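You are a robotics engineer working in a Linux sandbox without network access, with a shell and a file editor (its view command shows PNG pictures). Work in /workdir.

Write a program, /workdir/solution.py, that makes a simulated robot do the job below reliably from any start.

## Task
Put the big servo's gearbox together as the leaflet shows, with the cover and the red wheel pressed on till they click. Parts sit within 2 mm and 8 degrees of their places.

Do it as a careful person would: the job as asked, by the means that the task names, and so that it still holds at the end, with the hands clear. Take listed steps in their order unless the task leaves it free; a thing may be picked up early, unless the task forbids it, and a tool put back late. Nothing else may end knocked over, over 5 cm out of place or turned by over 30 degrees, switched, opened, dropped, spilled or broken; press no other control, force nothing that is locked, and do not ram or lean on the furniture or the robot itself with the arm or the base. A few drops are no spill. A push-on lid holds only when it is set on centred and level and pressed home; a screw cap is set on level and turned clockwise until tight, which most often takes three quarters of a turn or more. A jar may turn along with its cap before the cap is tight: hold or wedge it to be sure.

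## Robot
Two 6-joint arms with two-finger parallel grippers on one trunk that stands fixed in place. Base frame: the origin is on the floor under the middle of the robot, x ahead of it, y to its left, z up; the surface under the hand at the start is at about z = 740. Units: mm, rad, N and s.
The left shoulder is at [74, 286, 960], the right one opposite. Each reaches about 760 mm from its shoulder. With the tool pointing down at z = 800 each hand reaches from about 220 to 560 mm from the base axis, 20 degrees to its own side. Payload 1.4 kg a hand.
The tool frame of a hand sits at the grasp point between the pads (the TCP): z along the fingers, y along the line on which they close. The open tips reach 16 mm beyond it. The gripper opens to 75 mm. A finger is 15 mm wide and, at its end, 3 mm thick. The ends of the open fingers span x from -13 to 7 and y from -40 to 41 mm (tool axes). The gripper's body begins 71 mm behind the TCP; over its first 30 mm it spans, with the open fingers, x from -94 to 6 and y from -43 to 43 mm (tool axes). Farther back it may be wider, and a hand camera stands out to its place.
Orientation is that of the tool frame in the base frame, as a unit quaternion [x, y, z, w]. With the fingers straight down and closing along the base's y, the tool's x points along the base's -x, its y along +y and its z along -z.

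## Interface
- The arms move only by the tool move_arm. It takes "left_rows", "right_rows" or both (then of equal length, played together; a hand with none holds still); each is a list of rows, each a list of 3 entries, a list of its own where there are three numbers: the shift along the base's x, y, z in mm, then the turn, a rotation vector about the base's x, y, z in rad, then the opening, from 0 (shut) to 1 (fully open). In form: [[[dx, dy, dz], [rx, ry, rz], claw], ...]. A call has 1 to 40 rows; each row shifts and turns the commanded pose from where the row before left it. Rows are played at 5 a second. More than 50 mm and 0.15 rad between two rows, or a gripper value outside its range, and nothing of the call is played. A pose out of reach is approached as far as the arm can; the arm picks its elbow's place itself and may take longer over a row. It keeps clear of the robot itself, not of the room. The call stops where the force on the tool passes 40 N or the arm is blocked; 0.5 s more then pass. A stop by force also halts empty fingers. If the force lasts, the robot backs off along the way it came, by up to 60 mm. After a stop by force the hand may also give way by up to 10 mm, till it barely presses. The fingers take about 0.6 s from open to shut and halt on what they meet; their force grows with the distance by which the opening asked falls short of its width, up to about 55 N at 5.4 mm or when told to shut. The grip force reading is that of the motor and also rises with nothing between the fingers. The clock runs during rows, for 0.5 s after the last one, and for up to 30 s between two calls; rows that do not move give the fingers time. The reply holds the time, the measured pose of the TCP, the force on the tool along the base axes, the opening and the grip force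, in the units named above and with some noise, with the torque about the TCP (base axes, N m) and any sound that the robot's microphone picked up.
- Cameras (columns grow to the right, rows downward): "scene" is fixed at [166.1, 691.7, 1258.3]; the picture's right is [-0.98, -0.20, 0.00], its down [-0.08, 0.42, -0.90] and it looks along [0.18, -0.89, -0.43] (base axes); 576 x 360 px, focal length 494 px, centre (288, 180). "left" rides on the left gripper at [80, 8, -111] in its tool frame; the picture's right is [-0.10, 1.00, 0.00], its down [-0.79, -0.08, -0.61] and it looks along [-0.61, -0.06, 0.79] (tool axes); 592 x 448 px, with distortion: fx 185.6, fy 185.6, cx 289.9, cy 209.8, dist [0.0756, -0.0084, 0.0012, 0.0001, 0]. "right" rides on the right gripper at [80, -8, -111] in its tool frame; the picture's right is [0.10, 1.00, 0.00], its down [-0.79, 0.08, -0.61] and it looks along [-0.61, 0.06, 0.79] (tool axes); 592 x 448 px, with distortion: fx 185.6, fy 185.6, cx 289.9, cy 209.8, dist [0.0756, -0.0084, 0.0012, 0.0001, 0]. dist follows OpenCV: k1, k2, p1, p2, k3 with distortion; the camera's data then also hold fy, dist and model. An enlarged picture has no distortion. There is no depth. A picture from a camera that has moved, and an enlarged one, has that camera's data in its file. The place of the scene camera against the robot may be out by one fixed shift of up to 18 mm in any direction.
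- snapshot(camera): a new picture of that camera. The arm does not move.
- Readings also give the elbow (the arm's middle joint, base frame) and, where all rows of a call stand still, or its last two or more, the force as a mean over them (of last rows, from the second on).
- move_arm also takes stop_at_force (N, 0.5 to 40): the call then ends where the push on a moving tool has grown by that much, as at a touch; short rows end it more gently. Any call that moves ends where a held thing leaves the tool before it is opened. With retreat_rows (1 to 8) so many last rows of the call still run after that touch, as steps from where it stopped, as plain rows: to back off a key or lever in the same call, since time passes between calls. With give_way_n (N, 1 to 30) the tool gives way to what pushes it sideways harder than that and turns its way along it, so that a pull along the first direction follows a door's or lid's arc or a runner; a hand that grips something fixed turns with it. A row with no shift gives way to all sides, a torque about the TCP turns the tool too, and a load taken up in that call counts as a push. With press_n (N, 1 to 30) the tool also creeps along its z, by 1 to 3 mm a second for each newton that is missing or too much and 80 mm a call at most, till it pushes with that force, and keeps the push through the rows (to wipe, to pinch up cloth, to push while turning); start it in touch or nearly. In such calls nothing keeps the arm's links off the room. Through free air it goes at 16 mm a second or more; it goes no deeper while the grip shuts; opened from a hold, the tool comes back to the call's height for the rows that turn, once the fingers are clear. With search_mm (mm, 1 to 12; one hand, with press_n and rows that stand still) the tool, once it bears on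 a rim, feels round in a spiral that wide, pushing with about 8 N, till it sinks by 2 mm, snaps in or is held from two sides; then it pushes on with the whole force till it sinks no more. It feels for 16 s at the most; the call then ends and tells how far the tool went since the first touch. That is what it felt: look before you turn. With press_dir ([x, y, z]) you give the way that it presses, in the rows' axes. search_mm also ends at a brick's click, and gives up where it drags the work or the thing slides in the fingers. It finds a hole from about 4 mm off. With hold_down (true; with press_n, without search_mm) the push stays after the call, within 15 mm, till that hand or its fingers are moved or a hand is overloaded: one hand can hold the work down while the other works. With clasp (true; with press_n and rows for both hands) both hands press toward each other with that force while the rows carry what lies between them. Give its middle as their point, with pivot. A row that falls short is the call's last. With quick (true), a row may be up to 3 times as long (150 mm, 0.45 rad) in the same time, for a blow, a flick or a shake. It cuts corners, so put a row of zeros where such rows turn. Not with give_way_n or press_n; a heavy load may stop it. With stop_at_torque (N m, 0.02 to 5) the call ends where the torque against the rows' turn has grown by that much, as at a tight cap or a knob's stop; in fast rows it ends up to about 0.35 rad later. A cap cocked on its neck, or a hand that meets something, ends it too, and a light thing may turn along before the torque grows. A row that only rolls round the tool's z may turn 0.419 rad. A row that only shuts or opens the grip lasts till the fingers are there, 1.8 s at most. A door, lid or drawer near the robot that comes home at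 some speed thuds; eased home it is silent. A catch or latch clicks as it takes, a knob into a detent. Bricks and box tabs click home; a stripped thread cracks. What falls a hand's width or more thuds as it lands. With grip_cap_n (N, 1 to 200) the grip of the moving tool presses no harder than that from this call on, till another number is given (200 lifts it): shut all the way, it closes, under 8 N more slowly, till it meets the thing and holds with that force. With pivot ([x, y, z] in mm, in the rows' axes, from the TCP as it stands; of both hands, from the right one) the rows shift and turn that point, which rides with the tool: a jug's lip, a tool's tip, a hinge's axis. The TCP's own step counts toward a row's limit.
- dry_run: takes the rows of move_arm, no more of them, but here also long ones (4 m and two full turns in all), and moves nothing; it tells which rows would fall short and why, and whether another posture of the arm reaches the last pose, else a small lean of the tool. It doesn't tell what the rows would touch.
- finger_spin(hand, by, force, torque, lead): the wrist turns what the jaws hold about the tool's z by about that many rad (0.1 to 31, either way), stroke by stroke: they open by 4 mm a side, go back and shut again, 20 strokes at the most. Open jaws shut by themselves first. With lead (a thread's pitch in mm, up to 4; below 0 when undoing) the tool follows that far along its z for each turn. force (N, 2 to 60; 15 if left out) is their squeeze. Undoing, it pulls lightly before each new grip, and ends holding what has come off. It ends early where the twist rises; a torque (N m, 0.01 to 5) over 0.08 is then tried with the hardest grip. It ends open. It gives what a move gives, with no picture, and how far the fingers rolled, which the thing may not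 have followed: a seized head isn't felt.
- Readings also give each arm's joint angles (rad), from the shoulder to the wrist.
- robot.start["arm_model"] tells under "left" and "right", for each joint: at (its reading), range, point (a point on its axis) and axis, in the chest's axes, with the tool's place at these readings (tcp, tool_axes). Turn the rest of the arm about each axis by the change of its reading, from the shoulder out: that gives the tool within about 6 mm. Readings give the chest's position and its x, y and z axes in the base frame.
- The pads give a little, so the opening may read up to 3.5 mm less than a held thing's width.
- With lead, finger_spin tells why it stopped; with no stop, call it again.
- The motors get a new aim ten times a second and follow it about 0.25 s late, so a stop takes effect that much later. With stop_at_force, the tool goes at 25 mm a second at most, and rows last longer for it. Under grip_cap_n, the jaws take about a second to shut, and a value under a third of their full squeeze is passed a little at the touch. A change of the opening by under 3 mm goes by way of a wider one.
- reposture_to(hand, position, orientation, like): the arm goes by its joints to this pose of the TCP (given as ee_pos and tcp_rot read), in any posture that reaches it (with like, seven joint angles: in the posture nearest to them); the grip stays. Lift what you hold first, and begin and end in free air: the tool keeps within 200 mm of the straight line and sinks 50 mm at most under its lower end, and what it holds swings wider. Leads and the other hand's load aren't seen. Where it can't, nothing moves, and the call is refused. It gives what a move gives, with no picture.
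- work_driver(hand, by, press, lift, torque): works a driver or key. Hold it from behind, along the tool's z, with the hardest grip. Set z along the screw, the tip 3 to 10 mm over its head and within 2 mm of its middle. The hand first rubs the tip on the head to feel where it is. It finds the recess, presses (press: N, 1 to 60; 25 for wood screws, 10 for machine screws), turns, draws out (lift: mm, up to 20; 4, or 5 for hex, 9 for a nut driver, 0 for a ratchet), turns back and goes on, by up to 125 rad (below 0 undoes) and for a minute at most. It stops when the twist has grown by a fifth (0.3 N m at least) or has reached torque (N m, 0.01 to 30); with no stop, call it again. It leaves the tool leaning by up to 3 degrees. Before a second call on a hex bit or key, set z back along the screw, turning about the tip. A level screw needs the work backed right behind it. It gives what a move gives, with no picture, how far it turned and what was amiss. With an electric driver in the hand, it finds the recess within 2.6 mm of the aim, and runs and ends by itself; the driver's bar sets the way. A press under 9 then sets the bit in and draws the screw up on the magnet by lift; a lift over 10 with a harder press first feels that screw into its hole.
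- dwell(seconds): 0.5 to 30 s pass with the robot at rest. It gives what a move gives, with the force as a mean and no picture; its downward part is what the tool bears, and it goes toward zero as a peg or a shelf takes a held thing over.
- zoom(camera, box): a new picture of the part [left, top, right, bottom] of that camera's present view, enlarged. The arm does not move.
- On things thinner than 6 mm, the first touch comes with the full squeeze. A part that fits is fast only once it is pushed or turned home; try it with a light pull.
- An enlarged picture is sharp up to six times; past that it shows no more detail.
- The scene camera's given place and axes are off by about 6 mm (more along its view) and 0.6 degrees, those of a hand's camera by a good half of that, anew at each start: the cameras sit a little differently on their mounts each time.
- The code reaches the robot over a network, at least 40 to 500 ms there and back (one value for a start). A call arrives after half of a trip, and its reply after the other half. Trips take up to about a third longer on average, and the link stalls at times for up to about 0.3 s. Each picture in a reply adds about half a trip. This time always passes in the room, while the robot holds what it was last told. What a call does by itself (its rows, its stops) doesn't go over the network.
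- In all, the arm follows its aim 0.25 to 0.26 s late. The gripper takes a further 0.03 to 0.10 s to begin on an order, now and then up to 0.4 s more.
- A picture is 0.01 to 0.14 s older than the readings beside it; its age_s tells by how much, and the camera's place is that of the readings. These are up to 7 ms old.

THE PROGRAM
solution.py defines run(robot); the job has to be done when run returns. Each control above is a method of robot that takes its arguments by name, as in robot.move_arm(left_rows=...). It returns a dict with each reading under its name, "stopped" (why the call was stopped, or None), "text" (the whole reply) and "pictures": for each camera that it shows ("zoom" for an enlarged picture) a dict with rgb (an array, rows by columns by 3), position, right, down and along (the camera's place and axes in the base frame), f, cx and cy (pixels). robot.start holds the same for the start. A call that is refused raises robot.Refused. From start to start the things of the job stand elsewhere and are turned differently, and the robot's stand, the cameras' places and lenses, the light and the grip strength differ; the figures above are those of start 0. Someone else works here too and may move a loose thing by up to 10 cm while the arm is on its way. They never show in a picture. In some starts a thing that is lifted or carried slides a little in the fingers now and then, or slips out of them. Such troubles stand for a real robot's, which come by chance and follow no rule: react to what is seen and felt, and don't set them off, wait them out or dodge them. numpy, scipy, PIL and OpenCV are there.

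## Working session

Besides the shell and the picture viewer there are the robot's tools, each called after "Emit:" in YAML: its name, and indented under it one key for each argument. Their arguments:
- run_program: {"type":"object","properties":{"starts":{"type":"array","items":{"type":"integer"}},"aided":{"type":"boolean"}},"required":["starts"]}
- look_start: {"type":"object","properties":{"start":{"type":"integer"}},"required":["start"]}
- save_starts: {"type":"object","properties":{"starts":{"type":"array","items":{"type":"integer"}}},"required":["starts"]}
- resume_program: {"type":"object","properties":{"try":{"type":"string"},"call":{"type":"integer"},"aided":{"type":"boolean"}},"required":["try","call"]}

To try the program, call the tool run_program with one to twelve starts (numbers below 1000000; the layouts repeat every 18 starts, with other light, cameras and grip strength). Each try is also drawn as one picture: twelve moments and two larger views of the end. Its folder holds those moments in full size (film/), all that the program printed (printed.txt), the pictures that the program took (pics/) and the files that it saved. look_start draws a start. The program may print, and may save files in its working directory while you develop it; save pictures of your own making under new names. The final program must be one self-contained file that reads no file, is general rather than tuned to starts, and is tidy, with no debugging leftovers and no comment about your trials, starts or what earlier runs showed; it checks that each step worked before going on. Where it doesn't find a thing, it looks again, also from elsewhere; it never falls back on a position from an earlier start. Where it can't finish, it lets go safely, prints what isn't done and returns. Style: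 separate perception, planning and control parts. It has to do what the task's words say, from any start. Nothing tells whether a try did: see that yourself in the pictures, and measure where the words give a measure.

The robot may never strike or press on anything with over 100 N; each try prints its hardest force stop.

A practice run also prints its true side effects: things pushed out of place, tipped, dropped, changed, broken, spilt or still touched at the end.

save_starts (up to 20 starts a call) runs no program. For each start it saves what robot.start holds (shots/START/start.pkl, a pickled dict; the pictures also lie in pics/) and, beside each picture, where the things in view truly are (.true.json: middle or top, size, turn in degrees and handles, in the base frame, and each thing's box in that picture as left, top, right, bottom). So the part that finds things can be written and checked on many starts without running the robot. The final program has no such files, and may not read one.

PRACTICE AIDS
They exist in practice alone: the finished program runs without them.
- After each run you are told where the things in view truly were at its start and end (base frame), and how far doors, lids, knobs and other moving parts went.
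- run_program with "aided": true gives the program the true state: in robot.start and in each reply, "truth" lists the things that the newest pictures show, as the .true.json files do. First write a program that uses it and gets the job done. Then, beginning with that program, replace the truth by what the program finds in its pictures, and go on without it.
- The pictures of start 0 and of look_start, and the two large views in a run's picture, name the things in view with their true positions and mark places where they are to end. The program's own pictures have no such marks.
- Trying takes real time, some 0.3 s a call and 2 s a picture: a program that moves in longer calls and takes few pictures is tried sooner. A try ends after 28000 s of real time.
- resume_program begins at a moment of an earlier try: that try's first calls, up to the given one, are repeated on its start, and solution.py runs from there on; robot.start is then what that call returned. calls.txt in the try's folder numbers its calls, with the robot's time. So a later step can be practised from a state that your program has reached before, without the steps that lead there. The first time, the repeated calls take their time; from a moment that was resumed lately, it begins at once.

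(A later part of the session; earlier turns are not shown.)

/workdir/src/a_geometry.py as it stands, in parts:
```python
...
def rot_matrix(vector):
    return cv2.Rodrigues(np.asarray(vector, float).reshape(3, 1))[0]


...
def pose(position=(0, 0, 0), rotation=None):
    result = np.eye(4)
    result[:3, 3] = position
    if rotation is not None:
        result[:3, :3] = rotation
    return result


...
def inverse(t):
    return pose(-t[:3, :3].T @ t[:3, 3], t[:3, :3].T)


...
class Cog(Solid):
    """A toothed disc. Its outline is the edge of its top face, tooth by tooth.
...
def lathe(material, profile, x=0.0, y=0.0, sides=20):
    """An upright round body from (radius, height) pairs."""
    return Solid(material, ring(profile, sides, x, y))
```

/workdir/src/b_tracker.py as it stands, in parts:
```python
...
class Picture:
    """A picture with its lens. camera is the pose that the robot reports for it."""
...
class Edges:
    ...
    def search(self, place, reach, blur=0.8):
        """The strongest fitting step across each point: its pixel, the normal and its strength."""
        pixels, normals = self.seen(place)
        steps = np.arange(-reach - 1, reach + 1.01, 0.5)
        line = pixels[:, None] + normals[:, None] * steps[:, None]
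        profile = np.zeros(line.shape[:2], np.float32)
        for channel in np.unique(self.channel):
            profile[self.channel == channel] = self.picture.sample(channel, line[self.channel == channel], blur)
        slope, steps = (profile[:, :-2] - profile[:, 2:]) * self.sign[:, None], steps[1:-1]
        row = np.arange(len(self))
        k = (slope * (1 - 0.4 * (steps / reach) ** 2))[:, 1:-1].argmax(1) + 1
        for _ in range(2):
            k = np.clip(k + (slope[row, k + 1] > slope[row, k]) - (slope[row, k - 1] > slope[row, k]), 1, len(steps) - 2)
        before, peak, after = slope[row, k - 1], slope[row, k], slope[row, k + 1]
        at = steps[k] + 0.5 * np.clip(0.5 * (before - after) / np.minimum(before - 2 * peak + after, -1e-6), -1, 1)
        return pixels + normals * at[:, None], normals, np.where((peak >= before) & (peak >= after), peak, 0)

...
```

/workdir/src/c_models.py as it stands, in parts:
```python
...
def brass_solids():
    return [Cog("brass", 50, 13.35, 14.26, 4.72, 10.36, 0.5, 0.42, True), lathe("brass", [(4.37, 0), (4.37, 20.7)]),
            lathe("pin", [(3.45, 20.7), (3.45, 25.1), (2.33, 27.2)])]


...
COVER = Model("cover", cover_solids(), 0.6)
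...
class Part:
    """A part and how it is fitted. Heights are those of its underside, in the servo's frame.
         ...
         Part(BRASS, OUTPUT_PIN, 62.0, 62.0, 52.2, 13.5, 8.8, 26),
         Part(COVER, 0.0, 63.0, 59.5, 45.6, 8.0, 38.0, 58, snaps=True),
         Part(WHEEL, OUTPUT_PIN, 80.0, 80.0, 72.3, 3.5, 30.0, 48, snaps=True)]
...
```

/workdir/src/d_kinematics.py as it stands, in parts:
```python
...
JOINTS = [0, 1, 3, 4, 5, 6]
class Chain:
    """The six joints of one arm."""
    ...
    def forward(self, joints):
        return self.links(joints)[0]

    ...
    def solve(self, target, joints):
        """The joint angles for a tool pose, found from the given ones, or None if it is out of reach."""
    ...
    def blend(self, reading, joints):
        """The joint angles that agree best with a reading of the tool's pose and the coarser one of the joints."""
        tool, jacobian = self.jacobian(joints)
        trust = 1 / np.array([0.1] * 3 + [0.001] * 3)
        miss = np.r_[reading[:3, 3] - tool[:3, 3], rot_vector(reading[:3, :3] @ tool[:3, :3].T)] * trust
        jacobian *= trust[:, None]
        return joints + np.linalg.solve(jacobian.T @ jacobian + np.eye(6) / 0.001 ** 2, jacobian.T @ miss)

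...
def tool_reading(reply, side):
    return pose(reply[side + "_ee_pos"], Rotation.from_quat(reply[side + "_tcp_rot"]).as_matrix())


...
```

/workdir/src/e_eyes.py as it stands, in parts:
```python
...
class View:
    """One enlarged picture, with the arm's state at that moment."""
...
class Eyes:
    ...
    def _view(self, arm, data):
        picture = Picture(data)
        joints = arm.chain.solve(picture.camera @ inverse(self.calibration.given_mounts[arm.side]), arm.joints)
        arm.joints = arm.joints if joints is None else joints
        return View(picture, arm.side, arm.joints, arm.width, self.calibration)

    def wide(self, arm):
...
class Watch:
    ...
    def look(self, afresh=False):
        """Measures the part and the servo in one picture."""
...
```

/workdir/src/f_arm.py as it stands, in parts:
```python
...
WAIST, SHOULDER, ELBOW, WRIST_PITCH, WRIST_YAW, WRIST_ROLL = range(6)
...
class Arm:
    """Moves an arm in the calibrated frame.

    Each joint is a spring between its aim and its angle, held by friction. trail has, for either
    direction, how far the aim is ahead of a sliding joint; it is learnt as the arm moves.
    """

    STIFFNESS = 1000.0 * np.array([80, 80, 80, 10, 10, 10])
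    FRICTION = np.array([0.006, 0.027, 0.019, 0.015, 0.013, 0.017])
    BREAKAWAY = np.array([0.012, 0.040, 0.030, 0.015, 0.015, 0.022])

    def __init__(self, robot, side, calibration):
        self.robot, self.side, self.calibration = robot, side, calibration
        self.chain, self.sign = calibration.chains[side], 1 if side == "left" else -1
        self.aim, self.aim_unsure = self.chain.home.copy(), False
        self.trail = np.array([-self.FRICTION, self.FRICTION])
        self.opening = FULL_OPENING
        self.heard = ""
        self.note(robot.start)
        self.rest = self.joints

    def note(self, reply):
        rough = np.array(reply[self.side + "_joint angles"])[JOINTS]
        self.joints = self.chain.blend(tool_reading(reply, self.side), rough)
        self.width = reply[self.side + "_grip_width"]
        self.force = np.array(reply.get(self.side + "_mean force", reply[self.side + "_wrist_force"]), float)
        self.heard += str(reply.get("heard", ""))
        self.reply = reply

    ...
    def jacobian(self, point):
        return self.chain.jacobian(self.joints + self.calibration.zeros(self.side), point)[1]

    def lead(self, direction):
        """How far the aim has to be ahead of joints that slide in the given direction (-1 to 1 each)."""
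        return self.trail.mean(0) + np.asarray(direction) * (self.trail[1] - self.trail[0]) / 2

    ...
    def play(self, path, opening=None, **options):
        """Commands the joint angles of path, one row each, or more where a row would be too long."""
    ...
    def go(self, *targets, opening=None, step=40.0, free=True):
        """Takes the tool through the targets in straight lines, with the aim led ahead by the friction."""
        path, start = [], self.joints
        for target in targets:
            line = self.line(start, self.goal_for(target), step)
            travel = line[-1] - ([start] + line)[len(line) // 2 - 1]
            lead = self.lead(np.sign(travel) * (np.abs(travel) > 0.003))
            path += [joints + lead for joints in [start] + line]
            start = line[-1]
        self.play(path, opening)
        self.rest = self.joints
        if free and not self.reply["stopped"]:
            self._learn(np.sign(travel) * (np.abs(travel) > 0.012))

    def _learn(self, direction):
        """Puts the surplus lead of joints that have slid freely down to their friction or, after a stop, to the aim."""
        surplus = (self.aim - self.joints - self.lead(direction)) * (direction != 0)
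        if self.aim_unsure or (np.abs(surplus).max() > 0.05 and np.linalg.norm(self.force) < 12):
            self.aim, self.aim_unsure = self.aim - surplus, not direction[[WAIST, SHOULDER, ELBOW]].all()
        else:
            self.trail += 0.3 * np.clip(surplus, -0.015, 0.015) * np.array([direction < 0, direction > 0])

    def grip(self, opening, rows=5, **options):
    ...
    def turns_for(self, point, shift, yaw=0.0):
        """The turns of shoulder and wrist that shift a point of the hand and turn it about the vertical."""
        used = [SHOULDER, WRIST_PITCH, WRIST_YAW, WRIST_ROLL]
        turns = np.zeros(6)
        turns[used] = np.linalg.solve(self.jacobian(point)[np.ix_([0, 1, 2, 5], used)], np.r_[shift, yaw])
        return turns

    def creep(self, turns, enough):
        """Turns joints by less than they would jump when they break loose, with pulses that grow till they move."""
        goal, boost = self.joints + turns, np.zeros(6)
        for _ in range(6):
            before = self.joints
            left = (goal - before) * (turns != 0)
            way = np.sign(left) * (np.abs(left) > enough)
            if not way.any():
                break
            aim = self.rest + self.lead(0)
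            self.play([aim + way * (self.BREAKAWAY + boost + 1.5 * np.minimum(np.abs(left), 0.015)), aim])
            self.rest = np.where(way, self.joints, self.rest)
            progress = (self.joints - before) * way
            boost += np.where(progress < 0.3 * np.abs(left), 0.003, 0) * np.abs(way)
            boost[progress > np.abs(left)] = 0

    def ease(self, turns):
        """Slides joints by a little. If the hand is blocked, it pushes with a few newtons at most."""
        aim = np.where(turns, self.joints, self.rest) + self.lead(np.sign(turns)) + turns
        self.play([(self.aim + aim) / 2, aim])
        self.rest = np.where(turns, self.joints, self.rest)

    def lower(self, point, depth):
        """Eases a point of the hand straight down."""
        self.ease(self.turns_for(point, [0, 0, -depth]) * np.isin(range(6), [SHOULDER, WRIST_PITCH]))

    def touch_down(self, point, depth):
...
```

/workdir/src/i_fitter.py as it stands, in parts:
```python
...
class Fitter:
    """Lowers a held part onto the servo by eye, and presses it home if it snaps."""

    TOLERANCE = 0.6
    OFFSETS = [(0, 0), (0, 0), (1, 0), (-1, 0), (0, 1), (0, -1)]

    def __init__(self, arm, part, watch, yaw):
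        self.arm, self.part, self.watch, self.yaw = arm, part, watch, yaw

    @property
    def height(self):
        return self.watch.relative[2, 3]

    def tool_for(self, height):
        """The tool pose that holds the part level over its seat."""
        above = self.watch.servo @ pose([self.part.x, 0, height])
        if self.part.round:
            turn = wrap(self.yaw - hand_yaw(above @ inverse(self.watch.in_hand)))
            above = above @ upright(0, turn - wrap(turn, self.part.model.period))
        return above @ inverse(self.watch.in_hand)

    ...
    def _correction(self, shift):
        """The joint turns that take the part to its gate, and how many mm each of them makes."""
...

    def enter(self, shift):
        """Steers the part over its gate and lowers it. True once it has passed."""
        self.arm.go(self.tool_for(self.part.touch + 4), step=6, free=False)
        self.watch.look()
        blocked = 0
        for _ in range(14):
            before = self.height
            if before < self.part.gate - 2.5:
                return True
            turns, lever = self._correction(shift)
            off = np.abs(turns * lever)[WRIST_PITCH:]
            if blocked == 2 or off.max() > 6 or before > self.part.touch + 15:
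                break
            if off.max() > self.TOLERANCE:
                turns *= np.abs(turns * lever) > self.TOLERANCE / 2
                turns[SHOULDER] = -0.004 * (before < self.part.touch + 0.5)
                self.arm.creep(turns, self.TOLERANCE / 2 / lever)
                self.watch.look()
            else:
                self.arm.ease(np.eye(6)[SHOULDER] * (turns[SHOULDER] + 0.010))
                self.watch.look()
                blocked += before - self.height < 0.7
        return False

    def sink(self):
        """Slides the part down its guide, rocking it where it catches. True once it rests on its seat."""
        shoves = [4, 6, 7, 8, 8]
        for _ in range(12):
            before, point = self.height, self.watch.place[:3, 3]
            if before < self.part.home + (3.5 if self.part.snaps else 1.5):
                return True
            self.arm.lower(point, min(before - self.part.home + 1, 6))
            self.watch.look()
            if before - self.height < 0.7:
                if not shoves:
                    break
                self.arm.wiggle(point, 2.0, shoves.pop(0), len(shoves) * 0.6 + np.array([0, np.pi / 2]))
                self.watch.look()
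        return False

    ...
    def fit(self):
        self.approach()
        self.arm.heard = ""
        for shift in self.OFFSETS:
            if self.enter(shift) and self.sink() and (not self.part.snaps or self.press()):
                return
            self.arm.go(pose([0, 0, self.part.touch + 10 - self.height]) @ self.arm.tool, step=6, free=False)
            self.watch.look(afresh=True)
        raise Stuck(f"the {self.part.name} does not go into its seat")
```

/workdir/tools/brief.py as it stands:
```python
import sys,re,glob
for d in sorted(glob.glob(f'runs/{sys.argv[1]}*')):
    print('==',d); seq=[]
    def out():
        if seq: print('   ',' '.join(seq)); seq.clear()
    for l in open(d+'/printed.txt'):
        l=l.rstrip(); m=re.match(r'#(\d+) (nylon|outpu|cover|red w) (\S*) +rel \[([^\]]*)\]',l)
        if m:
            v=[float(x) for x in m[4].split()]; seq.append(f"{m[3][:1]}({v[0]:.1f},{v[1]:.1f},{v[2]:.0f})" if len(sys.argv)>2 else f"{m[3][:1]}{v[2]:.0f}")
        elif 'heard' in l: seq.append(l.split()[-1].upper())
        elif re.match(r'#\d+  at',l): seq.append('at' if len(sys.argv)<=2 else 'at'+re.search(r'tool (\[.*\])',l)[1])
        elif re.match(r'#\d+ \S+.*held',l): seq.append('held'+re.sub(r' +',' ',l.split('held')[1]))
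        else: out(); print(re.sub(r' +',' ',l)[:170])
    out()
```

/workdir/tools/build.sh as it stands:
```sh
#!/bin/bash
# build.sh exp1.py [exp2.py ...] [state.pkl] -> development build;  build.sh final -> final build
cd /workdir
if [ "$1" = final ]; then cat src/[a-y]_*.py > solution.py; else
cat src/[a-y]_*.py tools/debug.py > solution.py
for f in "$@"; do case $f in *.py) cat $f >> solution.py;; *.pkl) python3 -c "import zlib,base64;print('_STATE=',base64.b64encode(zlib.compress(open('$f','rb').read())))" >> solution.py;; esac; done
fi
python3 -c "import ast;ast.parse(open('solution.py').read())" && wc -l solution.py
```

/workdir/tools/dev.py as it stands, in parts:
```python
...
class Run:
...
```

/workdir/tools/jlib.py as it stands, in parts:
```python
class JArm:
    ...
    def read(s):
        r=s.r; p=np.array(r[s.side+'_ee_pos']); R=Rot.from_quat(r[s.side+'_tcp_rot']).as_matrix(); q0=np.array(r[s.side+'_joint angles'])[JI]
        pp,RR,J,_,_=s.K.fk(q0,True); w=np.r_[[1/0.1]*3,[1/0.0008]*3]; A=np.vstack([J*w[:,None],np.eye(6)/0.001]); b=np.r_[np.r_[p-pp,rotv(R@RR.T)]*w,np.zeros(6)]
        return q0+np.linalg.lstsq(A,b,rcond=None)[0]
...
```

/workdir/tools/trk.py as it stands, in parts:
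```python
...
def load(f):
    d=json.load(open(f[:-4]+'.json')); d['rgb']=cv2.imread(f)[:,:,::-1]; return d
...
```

```bash
cd /workdir && cat > tools/gores.py <<'E'
exec(open('/workdir/tools/dev.py').read())
R=Run(sys.argv[1]); n=sys.argv[1].split('start')[1]; S=sys.argv[2]
st=pickle.load(open(f'/workdir/shots/{n}/start.pkl','rb'))
c=Chain(st,S); T=c.forward(c.home); prev=c.home
for e in R.L:
    if e['kind']!='move_arm' or S+'_rows' not in e['kw']: continue
    r=e['reply']; j=c.blend(tool_reading(r,S),np.array(r[S+'_joint angles'])[JOINTS]); rows=e['kw'][S+'_rows']
    for x in rows: T=pose(T[:3,3]+x[0],rot_matrix(x[1])@T[:3,:3])
    a=c.solve(T,j)
    if len(rows)>2 and a is not None: print(e['call'],len(rows),'aim-q',((a-j)*1e3).round().astype(int),'moved',((j-prev)*1e3).round().astype(int),'q',j[3:].round(1))
    prev=j
E
python3 tools/gores.py 027_start36 left
```

```text
1 6 aim-q [ -8 -19  19 -18  17 -19] moved [-256 -340  237 -116  105 -257] q [1.2 1.7 0.5]
7 12 aim-q [-11  13 -21  10 -19 -15] moved [-1008    68    93   113  -185  -474] q [1.3 1.5 0. ]
19 15 aim-q [  7  26 -21  30  -2 -15] moved [ 1240  1028 -1151    30   -23   -19] q [ 1.4  1.5 -0. ]
22 12 aim-q [ -7 -40  14 -12  13  21] moved [-47 -13 157 -44  39 974] q [1.3 1.5 1. ]
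24 20 aim-q [  9 -39  15 -13 -10 -25] moved [  140   -13    31   -29   -12 -1845] q [ 1.3  1.5 -0.9]
26 12 aim-q [ -6 -31  10 -17   6  22] moved [ -71 -326  565 -588   -3  916] q [0.7 1.5 0. ]
28 4 aim-q [ -1 -26 -28  25   2  -1] moved [  2 -30 -27  50  -2   8] q [0.8 1.5 0.1]
29 15 aim-q [ -5  20 -26  18 -14 -16] moved [-1260  -710   422   594     6   -12] q [1.4 1.5 0. ]
154 21 aim-q [  1  24   8 -15   8   4] moved [1469  635  -84 -512  113 1476] q [0.8 1.6 1.5]
156 6 aim-q [  1  26   7 -12  13 -15] moved [   0   64   61 -133    8  -13] q [0.7 1.6 1.5]
158 5 aim-q [ -1  34   8 -15   1   1] moved [  0  25  11 -42  -2   0] q [0.7 1.6 1.5]
160 4 aim-q [ -1  34 -14  -4   0   0] moved [  1  -1 -11   6   1   2] q [0.7 1.6 1.5]
162 4 aim-q [ -1  33   9 -14   0   1] moved [ 1  1 11 -6  0 -1] q [0.7 1.6 1.5]
164 4 aim-q [ 0 32 -7  1  1  3] moved [-1  1 -1  1 -1 -1] q [0.7 1.6 1.5]
166 6 aim-q [-1  2 -7  0  0 -1] moved [ 1 -2  1  3  0  2] q [0.7 1.6 1.5]
167 8 aim-q [  3 -22 -15   8   0   5] moved [  -3 -189 -159  349    0   -4] q [1.  1.6 1.5]
169 20 aim-q [ -7  25  -7  -6 -14 -25] moved [ -182   388  -613   138  -215 -2215] q [ 1.2  1.4 -0.7]
171 5 aim-q [ -1  29  20 -26  -1   6] moved [  2  12  51 -68   0 -11] q [ 1.1  1.4 -0.7]
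173 6 aim-q [ -2  28  25 -28  -2  11] moved [  1   8  21 -31   1  13] q [ 1.1  1.4 -0.7]
188 6 aim-q [  2 -31 -19   6   1   2] moved [  1 -14 -15  43   0   0] q [ 1.1  1.4 -0.7]
190 4 aim-q [  1  19  11 -23 -13 -16] moved [  1   3   0 -17  -8 -11] q [ 1.1  1.4 -0.7]
265 5 aim-q [  3 -38  -9   1   2   2] moved [ -1  -3 -17  37  -2   0] q [ 1.1  1.4 -0.7]
267 4 aim-q [  2 -38  29 -29 -10  12] moved [ -1  -1  13 -18  -7  12] q [ 1.1  1.4 -0.7]
305 6 aim-q [  4 -39  -4  -4   3   2] moved [ -1  -5 -28  51  -3   0] q [ 1.1  1.4 -0.7]
307 4 aim-q [  2 -38  30 -31 -12   4] moved [  1 -17  42 -49  -9   0] q [ 1.1  1.4 -0.7]
365 4 aim-q [  3 -33  -1  -6   2   3] moved [  0  -2 -13  29  -2  -1] q [ 1.1  1.4 -0.7]
367 5 aim-q [  0 -38  30 -33  -2   2] moved [  1  -5  40 -59   1   1] q [ 1.1  1.4 -0.7]
450 5 aim-q [  3 -36   1  -5   2   3] moved [  1  -4 -24  40  -1   0] q [ 1.1  1.4 -0.7]
452 5 aim-q [  1 -35  25 -29  -2   4] moved [  1 -15  50 -73   0   1] q [ 1.1  1.4 -0.7]
504 6 aim-q [  2 -41  12 -14   1   3] moved [  0  -4 -47  65  -1  -1] q [ 1.1  1.4 -0.7]
506 5 aim-q [  3 -42   3  -3   0   3] moved [  0 -10 -87 108   0  -1] q [ 1.2  1.4 -0.7]
507 26 aim-q [  1  26  23 -36   4   9] moved [ 185 -250  796 -473  222 2244] q [0.8 1.6 1.5]
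511 5 aim-q [ 0 -8  1 -9  1  0] moved [1 7 0 1 0 0] q [0.7 1.6 1.5]
512 7 aim-q [  1 -27  -4  -5   0   2] moved [ -1 -86 -53 140   0  -3] q [0.9 1.6 1.5]
513 6 aim-q [  1 -31  -1   0   0   1] moved [  -1  -81 -109  188    0   -2] q [1.1 1.6 1.5]
514 9 aim-q [ -3  26  23 -36  -7  -1] moved [  -3   47  125 -192   -9   -4] q [0.9 1.6 1.5]
516 6 aim-q [ -5  28  22 -35 -19  -3] moved [   1   88   50 -141   -2    1] q [0.7 1.6 1.5]
518 5 aim-q [ -8  30  16 -23 -13  -4] moved [ -5  30  20 -60  -6  -1] q [0.7 1.6 1.5]
520 6 aim-q [ 0  0  6 -9  0 -1] moved [ 0 -1  0 -4  0  0] q [0.7 1.6 1.5]
521 8 aim-q [  1 -30  -1  -3  -1   3] moved [  -1 -186 -155  340    1   -3] q [1.  1.6 1.5]
523 20 aim-q [ -7  21   4 -11 -11 -23] moved [ -185   383  -602   145  -225 -2229] q [ 1.2  1.4 -0.7]
525 5 aim-q [  0  29  21 -25   2  13] moved [  1   5  57 -78   0   7] q [ 1.1  1.4 -0.7]
527 5 aim-q [  0  17  26 -30   3 -15] moved [  1  19  16 -20   0 -15] q [ 1.1  1.4 -0.7]
585 18 aim-q [ -1  29  21 -17  -5  -2] moved [0 9 0 0 2 1] q [ 1.   1.4 -0.7]
587 4 aim-q [  0  69  44 -24 -13  -2] moved [ 0  4  0 -1 -2  0] q [ 1.   1.4 -0.7]
588 4 aim-q [ -1 110  68 -32 -22  -1] moved [ 1  3 -1  0  0 -2] q [ 1.   1.4 -0.7]
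589 4 aim-q [  0  16  16 -15  -3   0] moved [-1 -6  0  0  2  1] q [ 1.   1.4 -0.7]
590 5 aim-q [  1 -11  15 -14  -1   0] moved [-1 -1  0  0 -2  0] q [ 1.   1.4 -0.7]
591 7 aim-q [  0 -40   2  -7  -1  -1] moved [  0 -27 -96 134   1   0] q [ 1.2  1.4 -0.7]
593 4 aim-q [  1 -35  -2   1   0   2] moved [  2 -16 -44  60   0  -2] q [ 1.2  1.4 -0.7]
594 20 aim-q [-11  -2  -6   1  12   8] moved [-1279  -937   878   125    99   782] q [1.4 1.5 0.1]
```

```bash
cd /workdir && cp -r src /tmp/src_027 && python3 - <<'E'
import re
def sub(f,a,b):
    s=open(f).read(); assert s.count(a)==1,(f,a,s.count(a)); open(f,'w').write(s.replace(a,b))
f='src/e_eyes.py'
sub(f,'''        picture = Picture(data)
        joints = arm.chain.solve(picture.camera @ inverse(self.calibration.given_mounts[arm.side]), arm.joints)
        arm.joints = arm.joints if joints is None else joints
        return View(picture, arm.side, arm.joints, arm.width, self.calibration)
''','''        return View(Picture(data), arm.side, arm.joints, arm.width, self.calibration)
''')
f='src/f_arm.py'
sub(f,'''    BREAKAWAY = np.array([0.012, 0.040, 0.030, 0.015, 0.015, 0.022])
''','''    STICTION = 0.010
''')
sub(f,'''        self.trail = np.array([-self.FRICTION, self.FRICTION])
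''','''        self.trail = np.array([-self.FRICTION, self.FRICTION])
        self.kick = np.full((2, 6), 0.004)
''')
sub(f,'''        self.play(path, opening)
        self.rest = self.joints
        if free and not self.reply["stopped"]:
            self._learn(np.sign(travel) * (np.abs(travel) > 0.012))
''','''        stopped = self.play(path + path[-1:], opening)["stopped"]
        self.settle()
        if free and not stopped:
            self._learn(np.sign(travel) * (np.abs(travel) > 0.012))

    def settle(self):
        """Waits until the joints have come to rest."""
        for _ in range(6):
            before = self.joints
            self.note(self.robot.dwell(seconds=0.5))
            if np.abs(self.joints - before).max() < 0.004:
                break
        self.rest = self.joints
''')
sub(f,'''            self.trail += 0.3 * np.clip(surplus, -0.015, 0.015) * np.array([direction < 0, direction > 0])
''','''            self.trail += np.clip(surplus, -0.02, 0.02) * (0.4 + 0.1 * np.array([-direction, direction]))
''')
s=open(f).read()
a=s.index('    def creep('); b=s.index('    def ease(')
s=s[:a]+'''    def creep(self, turns):
        """Turns joints by less than they would jump when they break loose, with a short pulse whose height is learnt."""
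        way, wanted = np.sign(turns), np.minimum(np.abs(turns), 0.008)
        which, before = ((way > 0).astype(int), np.arange(6)), self.joints
        self.play([self.rest + self.lead(way) + way * (self.kick[which] + 2.5 * wanted), self.rest + self.lead(0)])
        self.rest = np.where(way, self.joints, self.rest)
        self.kick[which] += np.clip(1.2 * (wanted - (self.joints - before) * way), -0.006, 0.005) * np.abs(way)
        self.kick = np.clip(self.kick, -0.012, 0.03)

'''+s[b:]
open(f,'w').write(s)
sub(f,'''        """Eases a point of the hand straight down."""
        self.ease(self.turns_for(point, [0, 0, -depth]) * np.isin(range(6), [SHOULDER, WRIST_PITCH]))
''','''        """Eases a point of the hand straight down, by depth or a little more."""
        turns = self.turns_for(point, [0, 0, -depth]) * np.isin(range(6), [SHOULDER, WRIST_PITCH])
        self.ease(turns + self.STICTION * np.eye(6)[SHOULDER])
''')
f='src/i_fitter.py'
s=open(f).read()
a=s.index('    def enter('); b=s.index('    def sink(')
s=s[:a]+'''    def _miss(self, shift):
        """The turns of the wrist that are still needed, and how many mm each of them makes."""
        turns, lever = self._correction(shift)
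        turns[:WRIST_PITCH] = 0
        return turns, np.abs(turns * lever)

    def align(self, shift):
        """Nudges the wrist until the shoulder's arc would take the part through its gate. True if it would."""
        for _ in range(4):
            if not self.part.touch + 0.5 < self.height < self.part.touch + 14 or self._miss(shift)[1].max() > 7:
                return False
            if self._miss(shift)[1].max() < 1.4 * self.TOLERANCE:
                return True
            for _ in range(10):
                turns, off = self._miss(shift)
                if off.max() < self.TOLERANCE:
                    break
                self.arm.creep(turns * (off > 0.8 * self.TOLERANCE))
            self.watch.look()
        return self._miss(shift)[1].max() < 2.5 * self.TOLERANCE

    def enter(self, shift):
        """Steers the part over its gate and lowers it. True once it has passed."""
        for _ in range(3):
            self.arm.go(self.tool_for(self.part.touch + 6, shift), step=6, free=self.height > self.part.touch + 9)
            self.watch.look()
            if self.align(shift):
                break
            self.back_off()
        else:
            return False
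        for _ in range(2):
            self.arm.ease(np.eye(6)[SHOULDER] * (self._correction(shift)[0][SHOULDER] + 0.014 + 0.008 * _))
            self.watch.look()
            if self.height < self.part.gate - 2.2:
                return True
        return False

    def back_off(self):
        self.arm.go(pose([0, 0, max(self.part.touch + 16 - self.height, 8)]) @ self.arm.tool, step=6, free=False)
        self.watch.look(afresh=True)

'''+s[b:]
s=s.replace('''        for _ in range(2):
            self.arm.ease(np.eye(6)[SHOULDER] * (self._correction(shift)[0][SHOULDER] + 0.014 + 0.008 * _))''','''        for beyond in (0.014, 0.024):
            self.arm.ease(np.eye(6)[SHOULDER] * (self._correction(shift)[0][SHOULDER] + beyond))''')
s=s.replace('''            self.arm.go(pose([0, 0, self.part.touch + 10 - self.height]) @ self.arm.tool, step=6, free=False)
            self.watch.look(afresh=True)
        raise''','''            self.back_off()
        raise''')
s=s.replace("TOLERANCE = 0.6","TOLERANCE = 0.45")
s=s.replace('''    def tool_for(self, height):
        """The tool pose that holds the part level over its seat."""
        above = self.watch.servo @ pose([self.part.x, 0, height])
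''','''    def tool_for(self, height, shift=None):
        """The tool pose that holds the part level over its seat or, with a shift, on the shoulder's arc through its gate."""
        above = self.watch.servo @ pose([self.part.x, 0, height])
        if shift is not None:
            swing = self.arm.jacobian(above[:3, 3])[:3, SHOULDER]
            above = pose(swing * [1, 1, 0] / swing[2] * (height - self.part.gate)) @ above @ pose([*shift, 0])
''')
open(f,'w').write(s)
f='src/c_models.py'
sub(f,'''    return [Cog("brass", 50, 13.35, 14.26, 4.72, 10.36, 0.5, 0.42, True), lathe("brass", [(4.37, 0), (4.37, 20.7)]),
            lathe("pin", [(3.45, 20.7), (3.45, 25.1), (2.33, 27.2)])]''','''    return [Cog("brass", 50, 13.50, 14.42, 4.77, 10.47, 0.5, 0.42, True), lathe("brass", [(4.42, 0), (4.42, 20.9)]),
            lathe("pin", [(3.49, 20.9), (3.49, 25.4), (2.36, 27.5)])]''')
sub(f,"Part(COVER, 0.0, 63.0, 59.5,","Part(COVER, 0.0, 63.0, 58.0,")
E
grep -n "BREAKAWAY" src/*.py; cat src/i_fitter.py | sed -n 10,100p
```

```text
class Fitter:
    """Lowers a held part onto the servo by eye, and presses it home if it snaps."""

    TOLERANCE = 0.45
    OFFSETS = [(0, 0), (0, 0), (1, 0), (-1, 0), (0, 1), (0, -1)]

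    def __init__(self, arm, part, watch, yaw):
        self.arm, self.part, self.watch, self.yaw = arm, part, watch, yaw

    @property
    def height(self):
        return self.watch.relative[2, 3]

    def tool_for(self, height, shift=None):
        """The tool pose that holds the part level over its seat or, with a shift, on the shoulder's arc through its gate."""
        above = self.watch.servo @ pose([self.part.x, 0, height])
        if shift is not None:
            swing = self.arm.jacobian(above[:3, 3])[:3, SHOULDER]
            above = pose(swing * [1, 1, 0] / swing[2] * (height - self.part.gate)) @ above @ pose([*shift, 0])
        if self.part.round:
            turn = wrap(self.yaw - hand_yaw(above @ inverse(self.watch.in_hand)))
            above = above @ upright(0, turn - wrap(turn, self.part.model.period))
        return above @ inverse(self.watch.in_hand)

    def approach(self):
        self.arm.go(self.arm.within_reach(self.tool_for(self.part.touch + 30)))
        self.watch.look()
        self.arm.go(self.tool_for(self.part.touch + 12), step=12)
        self.watch.look()

    def _correction(self, shift):
        """The joint turns that take the part to its gate, and how many mm each of them makes."""
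        here = self.watch.place[:3, 3]
        goal = apply(self.watch.servo, [self.part.x + shift[0], shift[1], min(self.part.gate, self.height)])
        turns = self.arm.turns_for(here, goal - here, 0 if self.part.round else -yaw_of(self.watch.relative))
        lever = np.linalg.norm(self.arm.jacobian(here)[:3], axis=0)
        lever[WRIST_ROLL] = 1e-6 if self.part.round else 30
        return turns, lever

    def _miss(self, shift):
        """The turns of the wrist that are still needed, and how many mm each of them makes."""
        turns, lever = self._correction(shift)
        turns[:WRIST_PITCH] = 0
        return turns, np.abs(turns * lever)

    def align(self, shift):
        """Nudges the wrist until the shoulder's arc would take the part through its gate. True if it would."""
        for _ in range(4):
            if not self.part.touch + 0.5 < self.height < self.part.touch + 14 or self._miss(shift)[1].max() > 7:
                return False
            if self._miss(shift)[1].max() < 1.4 * self.TOLERANCE:
                return True
            for _ in range(10):
                turns, off = self._miss(shift)
                if off.max() < self.TOLERANCE:
                    break
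                self.arm.creep(turns * (off > 0.8 * self.TOLERANCE))
            self.watch.look()
        return self._miss(shift)[1].max() < 2.5 * self.TOLERANCE

    def enter(self, shift):
        """Steers the part over its gate and lowers it. True once it has passed."""
        for _ in range(3):
            self.arm.go(self.tool_for(self.part.touch + 6, shift), step=6, free=self.height > self.part.touch + 9)
            self.watch.look()
            if self.align(shift):
                break
            self.back_off()
        else:
            return False
        for beyond in (0.014, 0.024):
            self.arm.ease(np.eye(6)[SHOULDER] * (self._correction(shift)[0][SHOULDER] + beyond))
            self.watch.look()
            if self.height < self.part.gate - 2.2:
                return True
        return False

    def back_off(self):
        self.arm.go(pose([0, 0, max(self.part.touch + 16 - self.height, 8)]) @ self.arm.tool, step=6, free=False)
        self.watch.look(afresh=True)

    def sink(self):
        """Slides the part down its guide, rocking it where it catches. True once it rests on its seat."""
        shoves = [4, 6, 7, 8, 8]
        for _ in range(12):
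            before, point = self.height, self.watch.place[:3, 3]
            if before < self.part.home + (3.5 if self.part.snaps else 1.5):
                return True
            self.arm.lower(point, min(before - self.part.home + 1, 6))
            self.watch.look()
```

```bash
cd /workdir && sed -i 's/self.part.touch + 30)/self.part.touch + 34)/; s/self.tool_for(self.part.touch + 12), step=12/self.tool_for(self.part.touch + 17), step=12/; s/max(self.part.touch + 16 - self.height, 8)/max(self.part.touch + 17 - self.height, 8)/' src/i_fitter.py && python3 - <<'E'
s=open('/workdir/tools/brief.py').read()
s=s.replace('''f"{m[3][:1]}({v[0]:.1f},{v[1]:.1f},{v[2]:.0f})" if len(sys.argv)>2 else f"{m[3][:1]}{v[2]:.0f}")''','''f"{a}({v[0]:.1f},{v[1]:.1f},{v[2]:.0f})" if len(sys.argv)>2 else f"{a}{v[2]:.0f}")''').replace("v=[float(x) for x in m[4].split()];","v=[float(x) for x in m[4].split()]; a=m[3][:1]+(str(m[3].count('creep')) if 'creep' in m[3] else '');")
open('/workdir/tools/brief.py','w').write(s)
E
tools/build.sh
```

```text
1645 solution.py
```

Emit:
run_program:
  starts: [42,46,53]

```text
start 42: the program ran to its end; ended at 520 s after 361 calls; force stops 0; side effects: none; picture: runs/029_start42/film.png
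truly, at the start (base frame, mm): nylon gear middle [561.0, 45.0, 746.0], turned 130.0 degrees; output gear middle [359.0, -26.0, 753.0], turned -62.0 degrees; gear cover middle [385.0, 76.0, 751.0], turned 34.0 degrees; servo wheel middle [523.0, -55.0, 745.0], turned 70.0 degrees; new propeller middle [445.0, -250.0, 746.0], turned 0.0 degrees; spinner nut middle [380.0, -315.0, 755.0], turned -90.0 degrees; cracked propeller middle [315.0, -390.0, 746.0], turned -90.0 degrees
truly, at the end (base frame, mm): nylon gear middle [485.0, 79.0, 798.0], turned 143.0 degrees; output gear middle [485.0, 60.0, 806.0], turned -44.0 degrees; gear cover middle [485.0, 70.0, 797.0], turned -90.0 degrees; servo wheel middle [485.0, 60.0, 818.0], turned 90.0 degrees; cracked propeller middle [315.0, -390.0, 746.0], turned -90.0 degrees; spinner nut middle [380.0, -315.0, 755.0], turned -90.0 degrees; new propeller middle [445.0, -250.0, 746.0], turned 0.0 degrees; scrap tray middle [435.0, -595.0, 752.0], turned -90.0 degrees
6.14] tilt [ 2.3 -0.4] yaw -0.3 F -2 held [  1.11  -0.24 -23.87] [-7.   0.4] w 37.2 0.93 0.98
#277 cover go           rel [-4.09  0.83 68.05] tilt [0.3 0.1] yaw -0.5 F 0 held [  1.15  -0.24 -23.84] [-7.   0.4] w 37.2 0.92 0.96
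#283 cover creep,creep,creep,creep,creep rel [ 0.92 -3.37 64.85] tilt [ 1.9 -1.2] yaw -0.4 F -0 held [  1.11  -0.23 -23.87] [-7.   0.4] w 37.2 0.94 0.99
#289 cover creep,creep,creep,creep,creep rel [-0.24 -1.97 64.77] tilt [ 1.6 -0.9] yaw -0.4 F -0 held [  1.14  -0.25 -23.84] [-7.   0.4] w 37.2 0.92 0.98
#291 cover ease         rel [ 1.79  0.62 54.79] tilt [2.5 0.1] yaw -0.5 F 2 held [  1.02  -0.23 -23.92] [-7.   0.4] w 37.2 0.72 0.89
#293 cover ease         rel [ 1.7  0.5 54.8] tilt [2.5 0.1] yaw -0.5 F 5 held [  1.04  -0.23 -23.91] [-7.   0.4] w 37.2 0.75 0.87
#295 cover wiggle       rel [ 0.96  0.14 48.6 ] tilt [2.7 0.1] yaw -0.6 F 2 held [  1.13  -0.31 -23.86] [-7.   0.5] w 37.2 0.77 0.96
   #298 text: heard: snap
#304 SEATED cover True t 432 [ 1.3  0.1  1.9 -0.  -1.1 -0.6] 0.92 0.94
#304 PLAN red wheel at [532. -46.] yaw -0: right cost 4.4 pitch -0.48 yaw 28->40 
#312  at [535.5 -46.5 738.4] in tool [30.4 -0.9 71.8] 0.94 0.97
#315  at [535.9 -47.5 738.4] in tool [11.5 -0.8 35.7] 0.94 0.97
#318  at [536.4 -48.3 738.5] in tool [10.5 -0.7 24. ] 0.97
#321  at [536.1 -47.9 738.4] in tool [ 5.9 -0.7 22.7] 0.98
#324  at [536.4 -48.2 738.4] in tool [ 3.6 -0.7 20.7] 0.97
#329 red w grip,go      F -2 held [ -3.3    0.23 -20.84] [-26.5  -0.6] w 28.5 0.99
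#332 red w go           rel [  2.31   2.15 118.14] tilt [ 0.2 -0. ] yaw -60.2 F -1 held [ -3.32   0.24 -20.86] [-26.6  -0.6] w 28.5 1.00 0.81
#335 red w go           rel [  3.17   0.57 100.27] tilt [ 0.5 -0. ] yaw -59.9 F 1 held [ -3.32   0.23 -20.86] [-26.6  -0.6] w 28.5 1.00 0.82
#338 red w go           rel [ 1.91 -1.49 87.39] tilt [0.4 0.1] yaw -59.9 F 1 held [ -3.31   0.23 -20.85] [-26.6  -0.6] w 28.5 1.00 0.78
#349 red w creep,creep,creep,creep,creep,creep,creep,creep,creep,creep rel [ 0.48 -1.19 86.6 ] tilt [0.1 0. ] yaw -60.1 F 0 held [ -3.32   0.24 -20.86] [-26.6  -0.6] w 28.5 1.00 0.78
#351 red w ease         rel [-0.8   0.03 77.24] tilt [-0.8 -0.1] yaw -60.1 F 2 held [ -3.32   0.24 -20.86] [-26.6  -0.6] w 28.5 0.98 0.76
   #352 text: heard: snap
#353 red w ease         rel [ 0.32 -0.62 71.47] tilt [-0.8  0. ] yaw -60.1 F 1 held [ -3.31   0.24 -20.85] [-26.5  -0.6] w 28.5 0.99 0.75
#359 SEATED red wheel True t 513 [-0.1  0.  -0.5  0.3 -0.1  0. ] 0.82 0.97
The gearbox is together.

start 46: the program ran to its end; ended at 439 s after 253 calls; force stops 0; side effects: none; picture: runs/029_start46/film.png
truly, at the start (base frame, mm): nylon gear middle [410.0, 149.0, 746.0], turned -168.0 degrees; output gear middle [359.0, 121.0, 753.0], turned 119.0 degrees; gear cover middle [517.0, 9.0, 751.0], turned -118.0 degrees; servo wheel middle [367.0, -54.0, 745.0], turned -90.0 degrees; new propeller middle [445.0, -200.0, 746.0], turned 0.0 degrees; spinner nut middle [380.0, -265.0, 755.0], turned -90.0 degrees; cracked propeller middle [315.0, -340.0, 746.0], turned -90.0 degrees
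truly, at the end (base frame, mm): nylon gear middle [485.0, 129.0, 798.0], turned 171.0 degrees; output gear middle [485.0, 110.0, 806.0], turned 121.0 degrees; gear cover middle [485.0, 120.0, 797.0], turned -90.0 degrees; servo wheel middle [485.0, 110.0, 818.0], turned -60.0 degrees; cracked propeller middle [315.0, -340.0, 746.0], turned -90.0 degrees; spinner nut middle [380.0, -265.0, 755.0], turned -90.0 degrees; scrap tray middle [435.0, -545.0, 752.0], turned -90.0 degrees; new propeller middle [445.0, -200.0, 746.0], turned 0.0 degrees; plywood rib middle [480.0, -709.0, 763.0], turned -90.0 degrees
.9 -1.3 39. ] 0.96 0.96
#185  at [310.2  -1.4 740.2] in tool [-0.4 -2.3 24.9] 0.95
#189 cover grip,go      F -2 held [ -0.26  -0.07 -28.32] [-6.1  0.2] w 37.3 0.99
#192 cover go           rel [ 1.34 -3.33 98.02] tilt [-0.4 -0.2] yaw -0.5 F -1 held [ -0.31  -0.2  -28.34] [-6.1  0.3] w 37.3 0.98 0.92
#195 cover go           rel [ 1.83 -2.01 81.16] tilt [-0.  -0.1] yaw 0.3 F 1 held [ -0.26  -0.07 -28.34] [-6.2  0.2] w 37.3 0.96 0.93
#198 cover go           rel [-1.8  -6.74 71.15] tilt [-0.5 -0.6] yaw 0.5 F 1 held [ -0.21  -0.13 -28.3 ] [-6.2  0.2] w 37.3 0.92 0.93
#201 cover creep,creep  rel [-2.29 -2.55 70.99] tilt [-0.6  0.3] yaw 0.2 F -0 held [ -0.21  -0.06 -28.3 ] [-6.2  0.2] w 37.3 0.92 0.93
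#204 cover creep,creep  rel [-1.88 -3.37 71.38] tilt [-0.5  0.1] yaw 0.2 F -0 held [ -0.21  -0.07 -28.31] [-6.2  0.2] w 37.3 0.90 0.93
#206 cover ease         rel [ 0.51  1.94 55.21] tilt [0.5 2. ] yaw -0.3 F 5 held [ -0.13  -0.24 -28.17] [-6.1  0.2] w 37.3 0.69 0.80
#208 cover ease         rel [ 0.49  1.61 55.22] tilt [0.4 2. ] yaw 0.2 F 5 held [ -0.12  -0.05 -28.18] [-6.1  0.2] w 37.3 0.79 0.80
#210 cover wiggle       rel [ 1.57  0.16 48.52] tilt [1. 2.] yaw 0.0 F 2 held [ -0.46  -0.13 -28.43] [-6.1  0.3] w 37.3 0.95 0.92
   #211 text: heard: snap
#217 SEATED cover True t 377 [ 0.8 -0.1  1.3  0.2 -0.5  0.1] 0.90 0.97
#217 PLAN red wheel at [379. -62.] yaw 4: left cost 1.0 pitch -0.24 yaw -49->-24 
#222  at [376.9 -62.2 739.7] in tool [10.7 -1.2 68.3] 0.95 0.97
#225  at [376.5 -63.1 739.8] in tool [ 3.5 -1.3 36.3] 0.96 0.98
#228  at [376.4 -62.8 739.9] in tool [ 1.5 -1.  21.7] 0.98
#232 red w grip,go      F -1 held [ -1.09  -0.12 -22.03] [-13.4   0.1] w 28.5 0.99
#235 red w go           rel [ 1.22  4.65 98.15] tilt [-1.1  1.4] yaw -59.7 F -1 held [ -1.12  -0.13 -22.05] [-13.4   0.1] w 28.5 0.99 0.76
#238 red w go           rel [-0.12  1.13 99.22] tilt [-0.2  0.2] yaw -59.7 F -0 held [ -1.11  -0.13 -22.05] [-13.4   0.1] w 28.5 0.99 0.76
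#241 red w go           rel [-2.06 -3.34 93.48] tilt [ 0.4 -0.7] yaw -59.8 F 1 held [ -1.11  -0.12 -22.05] [-13.4   0.1] w 28.5 0.99 0.76
#243 red w ease         rel [ 0.16  1.21 76.48] tilt [-0.8  0.9] yaw -59.7 F 0 held [ -1.12  -0.12 -22.05] [-13.4   0.1] w 28.5 1.00 0.74
   #244 text: heard: snap
#245 red w ease         rel [-0.27 -0.45 71.57] tilt [-0.7  0.9] yaw -59.7 F 0 held [ -1.11  -0.12 -22.04] [-13.4   0.1] w 28.5 1.00 0.73
#251 SEATED red wheel True t 433 [ 0.   0.4 -0.4  0.1  0.1  0.4] 0.74 0.95
The gearbox is together.

start 53: the program ran to its end; ended at 531 s after 291 calls; force stops 0; side effects: none; picture: runs/029_start53/film.png
truly, at the start (base frame, mm): nylon gear middle [452.0, -144.0, 746.0], turned -71.0 degrees; output gear middle [412.0, 13.0, 753.0], turned 61.0 degrees; gear cover middle [424.0, 156.0, 751.0], turned 20.0 degrees; servo wheel middle [347.0, 79.0, 745.0], turned 65.0 degrees; new propeller middle [445.0, -350.0, 746.0], turned 0.0 degrees; spinner nut middle [380.0, -415.0, 755.0], turned -90.0 degrees
truly, at the end (base frame, mm): nylon gear middle [485.0, -21.0, 798.0], turned -64.0 degrees; output gear middle [485.0, -40.0, 806.0], turned 56.0 degrees; gear cover middle [485.0, -30.0, 797.0], turned -90.0 degrees; servo wheel middle [485.0, -40.0, 818.0], turned 30.0 degrees; cracked propeller middle [315.0, -490.0, 746.0], turned -90.0 degrees; spinner nut middle [380.0, -415.0, 755.0], turned -90.0 degrees; new propeller middle [445.0, -350.0, 746.0], turned 0.0 degrees; scrap tray middle [435.0, -695.0, 752.0], turned -90.0 degrees
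39] tilt [0.5 1.5] yaw 0.1 F 2 held [ -9.37  -0.06 -28.03] [-25.5  -0. ] w 36.8 0.82 0.98
#228 cover wiggle       rel [ 1.99 -0.3  54.43] tilt [0.5 1.7] yaw 0.0 F 3 held [ -9.3   -0.18 -27.99] [-25.6   0. ] w 36.8 0.84 0.99
#230 cover ease         rel [ 1.46 -0.67 54.4 ] tilt [0.3 1.6] yaw 0.2 F 3 held [ -9.37  -0.07 -28.04] [-25.5  -0. ] w 36.8 0.82 0.99
#232 cover wiggle       rel [ 0.44 -1.4  54.34] tilt [0.1 1.5] yaw 0.2 F 5 held [ -9.39  -0.08 -28.05] [-25.5  -0. ] w 36.8 0.81 0.99
#234 cover ease         rel [ 0.33 -1.55 54.38] tilt [0.  1.5] yaw 0.2 F 4 held [ -9.37  -0.07 -28.04] [-25.5  -0. ] w 36.8 0.82 0.98
#236 cover wiggle       rel [ 5.11 -0.35 50.55] tilt [1.5 2.6] yaw -0.2 F 0 held [-11.21   0.29 -25.05] [-26.6   0.4] w 36.8 0.61 0.78 0.95
#238 cover ease         rel [ 4.95 -0.18 49.19] tilt [1.6 2.7] yaw -0.8 F 4 held [-11.19   0.   -25.03] [-26.6   0.5] w 36.8 0.82 0.93
#240 cover ease         rel [ 4.8  -0.24 49.17] tilt [1.5 2.7] yaw -0.8 F 4 held [-11.19  -0.   -25.04] [-26.6   0.5] w 36.8 0.79 0.92
   #241 text: heard: snap
#242 cover wiggle       rel [ 4.74 -0.29 48.85] tilt [1.6 2.6] yaw -1.1 F 4 held [-11.17  -0.   -25.02] [-26.6   0.5] w 37.2 0.81 0.93
#248 SEATED cover True t 449 [ 2.   0.   1.4 -0.1  0.1  0. ] 0.95 0.95
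#248 PLAN red wheel at [356.  74.] yaw 1: right cost 1.5 pitch -0.24 yaw 52->31 
#255  at [356.2  80.9 739.9] in tool [ 8.4  5.4 71.2] 0.94 0.97
#258  at [355.4  81.7 740.5] in tool [ 1.5  3.6 31.3] 0.96 0.98
#261  at [355.4  81.7 740.6] in tool [ 1.6  3.  19.6] 0.98
#264  at [355.7  81.4 741.1] in tool [ 0.   1.9 19.8] 0.97
#268 red w grip,go      F -2 held [  0.08  -0.1  -19.75] [-12.9   1.2] w 28.0 0.99
#271 red w go           rel [ -0.18  -1.96 116.35] tilt [0.4 0.3] yaw -120.2 F -1 held [  0.05  -0.09 -19.78] [-13.    1.2] w 28.0 1.00 0.85
#274 red w go           rel [  0.86  -3.33 101.12] tilt [0.4 0.4] yaw -120.2 F 1 held [  0.04  -0.09 -19.78] [-13.    1.2] w 28.0 1.00 0.84
#277 red w go           rel [ 0.99 -3.42 86.82] tilt [0.4 0.3] yaw -120.2 F 1 held [  0.06  -0.11 -19.77] [-13.    1.2] w 28.0 1.00 0.81
#280 red w creep,creep  rel [ 1.01 -2.02 87.96] tilt [0.1 0.1] yaw -120.2 F -0 held [  0.06  -0.09 -19.77] [-13.    1.2] w 28.0 1.00 0.81
   #281 text: heard: snap
#282 red w ease         rel [ 0.28 -0.49 71.6 ] tilt [-0.5 -1.1] yaw -120.2 F -0 held [  0.06  -0.11 -19.77] [-12.9   1.2] w 28.0 0.99 0.81
#289 SEATED red wheel True t 524 [ 0.   0.2 -0.6 -0.1 -0.  -0.2] 0.86 0.97
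The gearbox is together.
```

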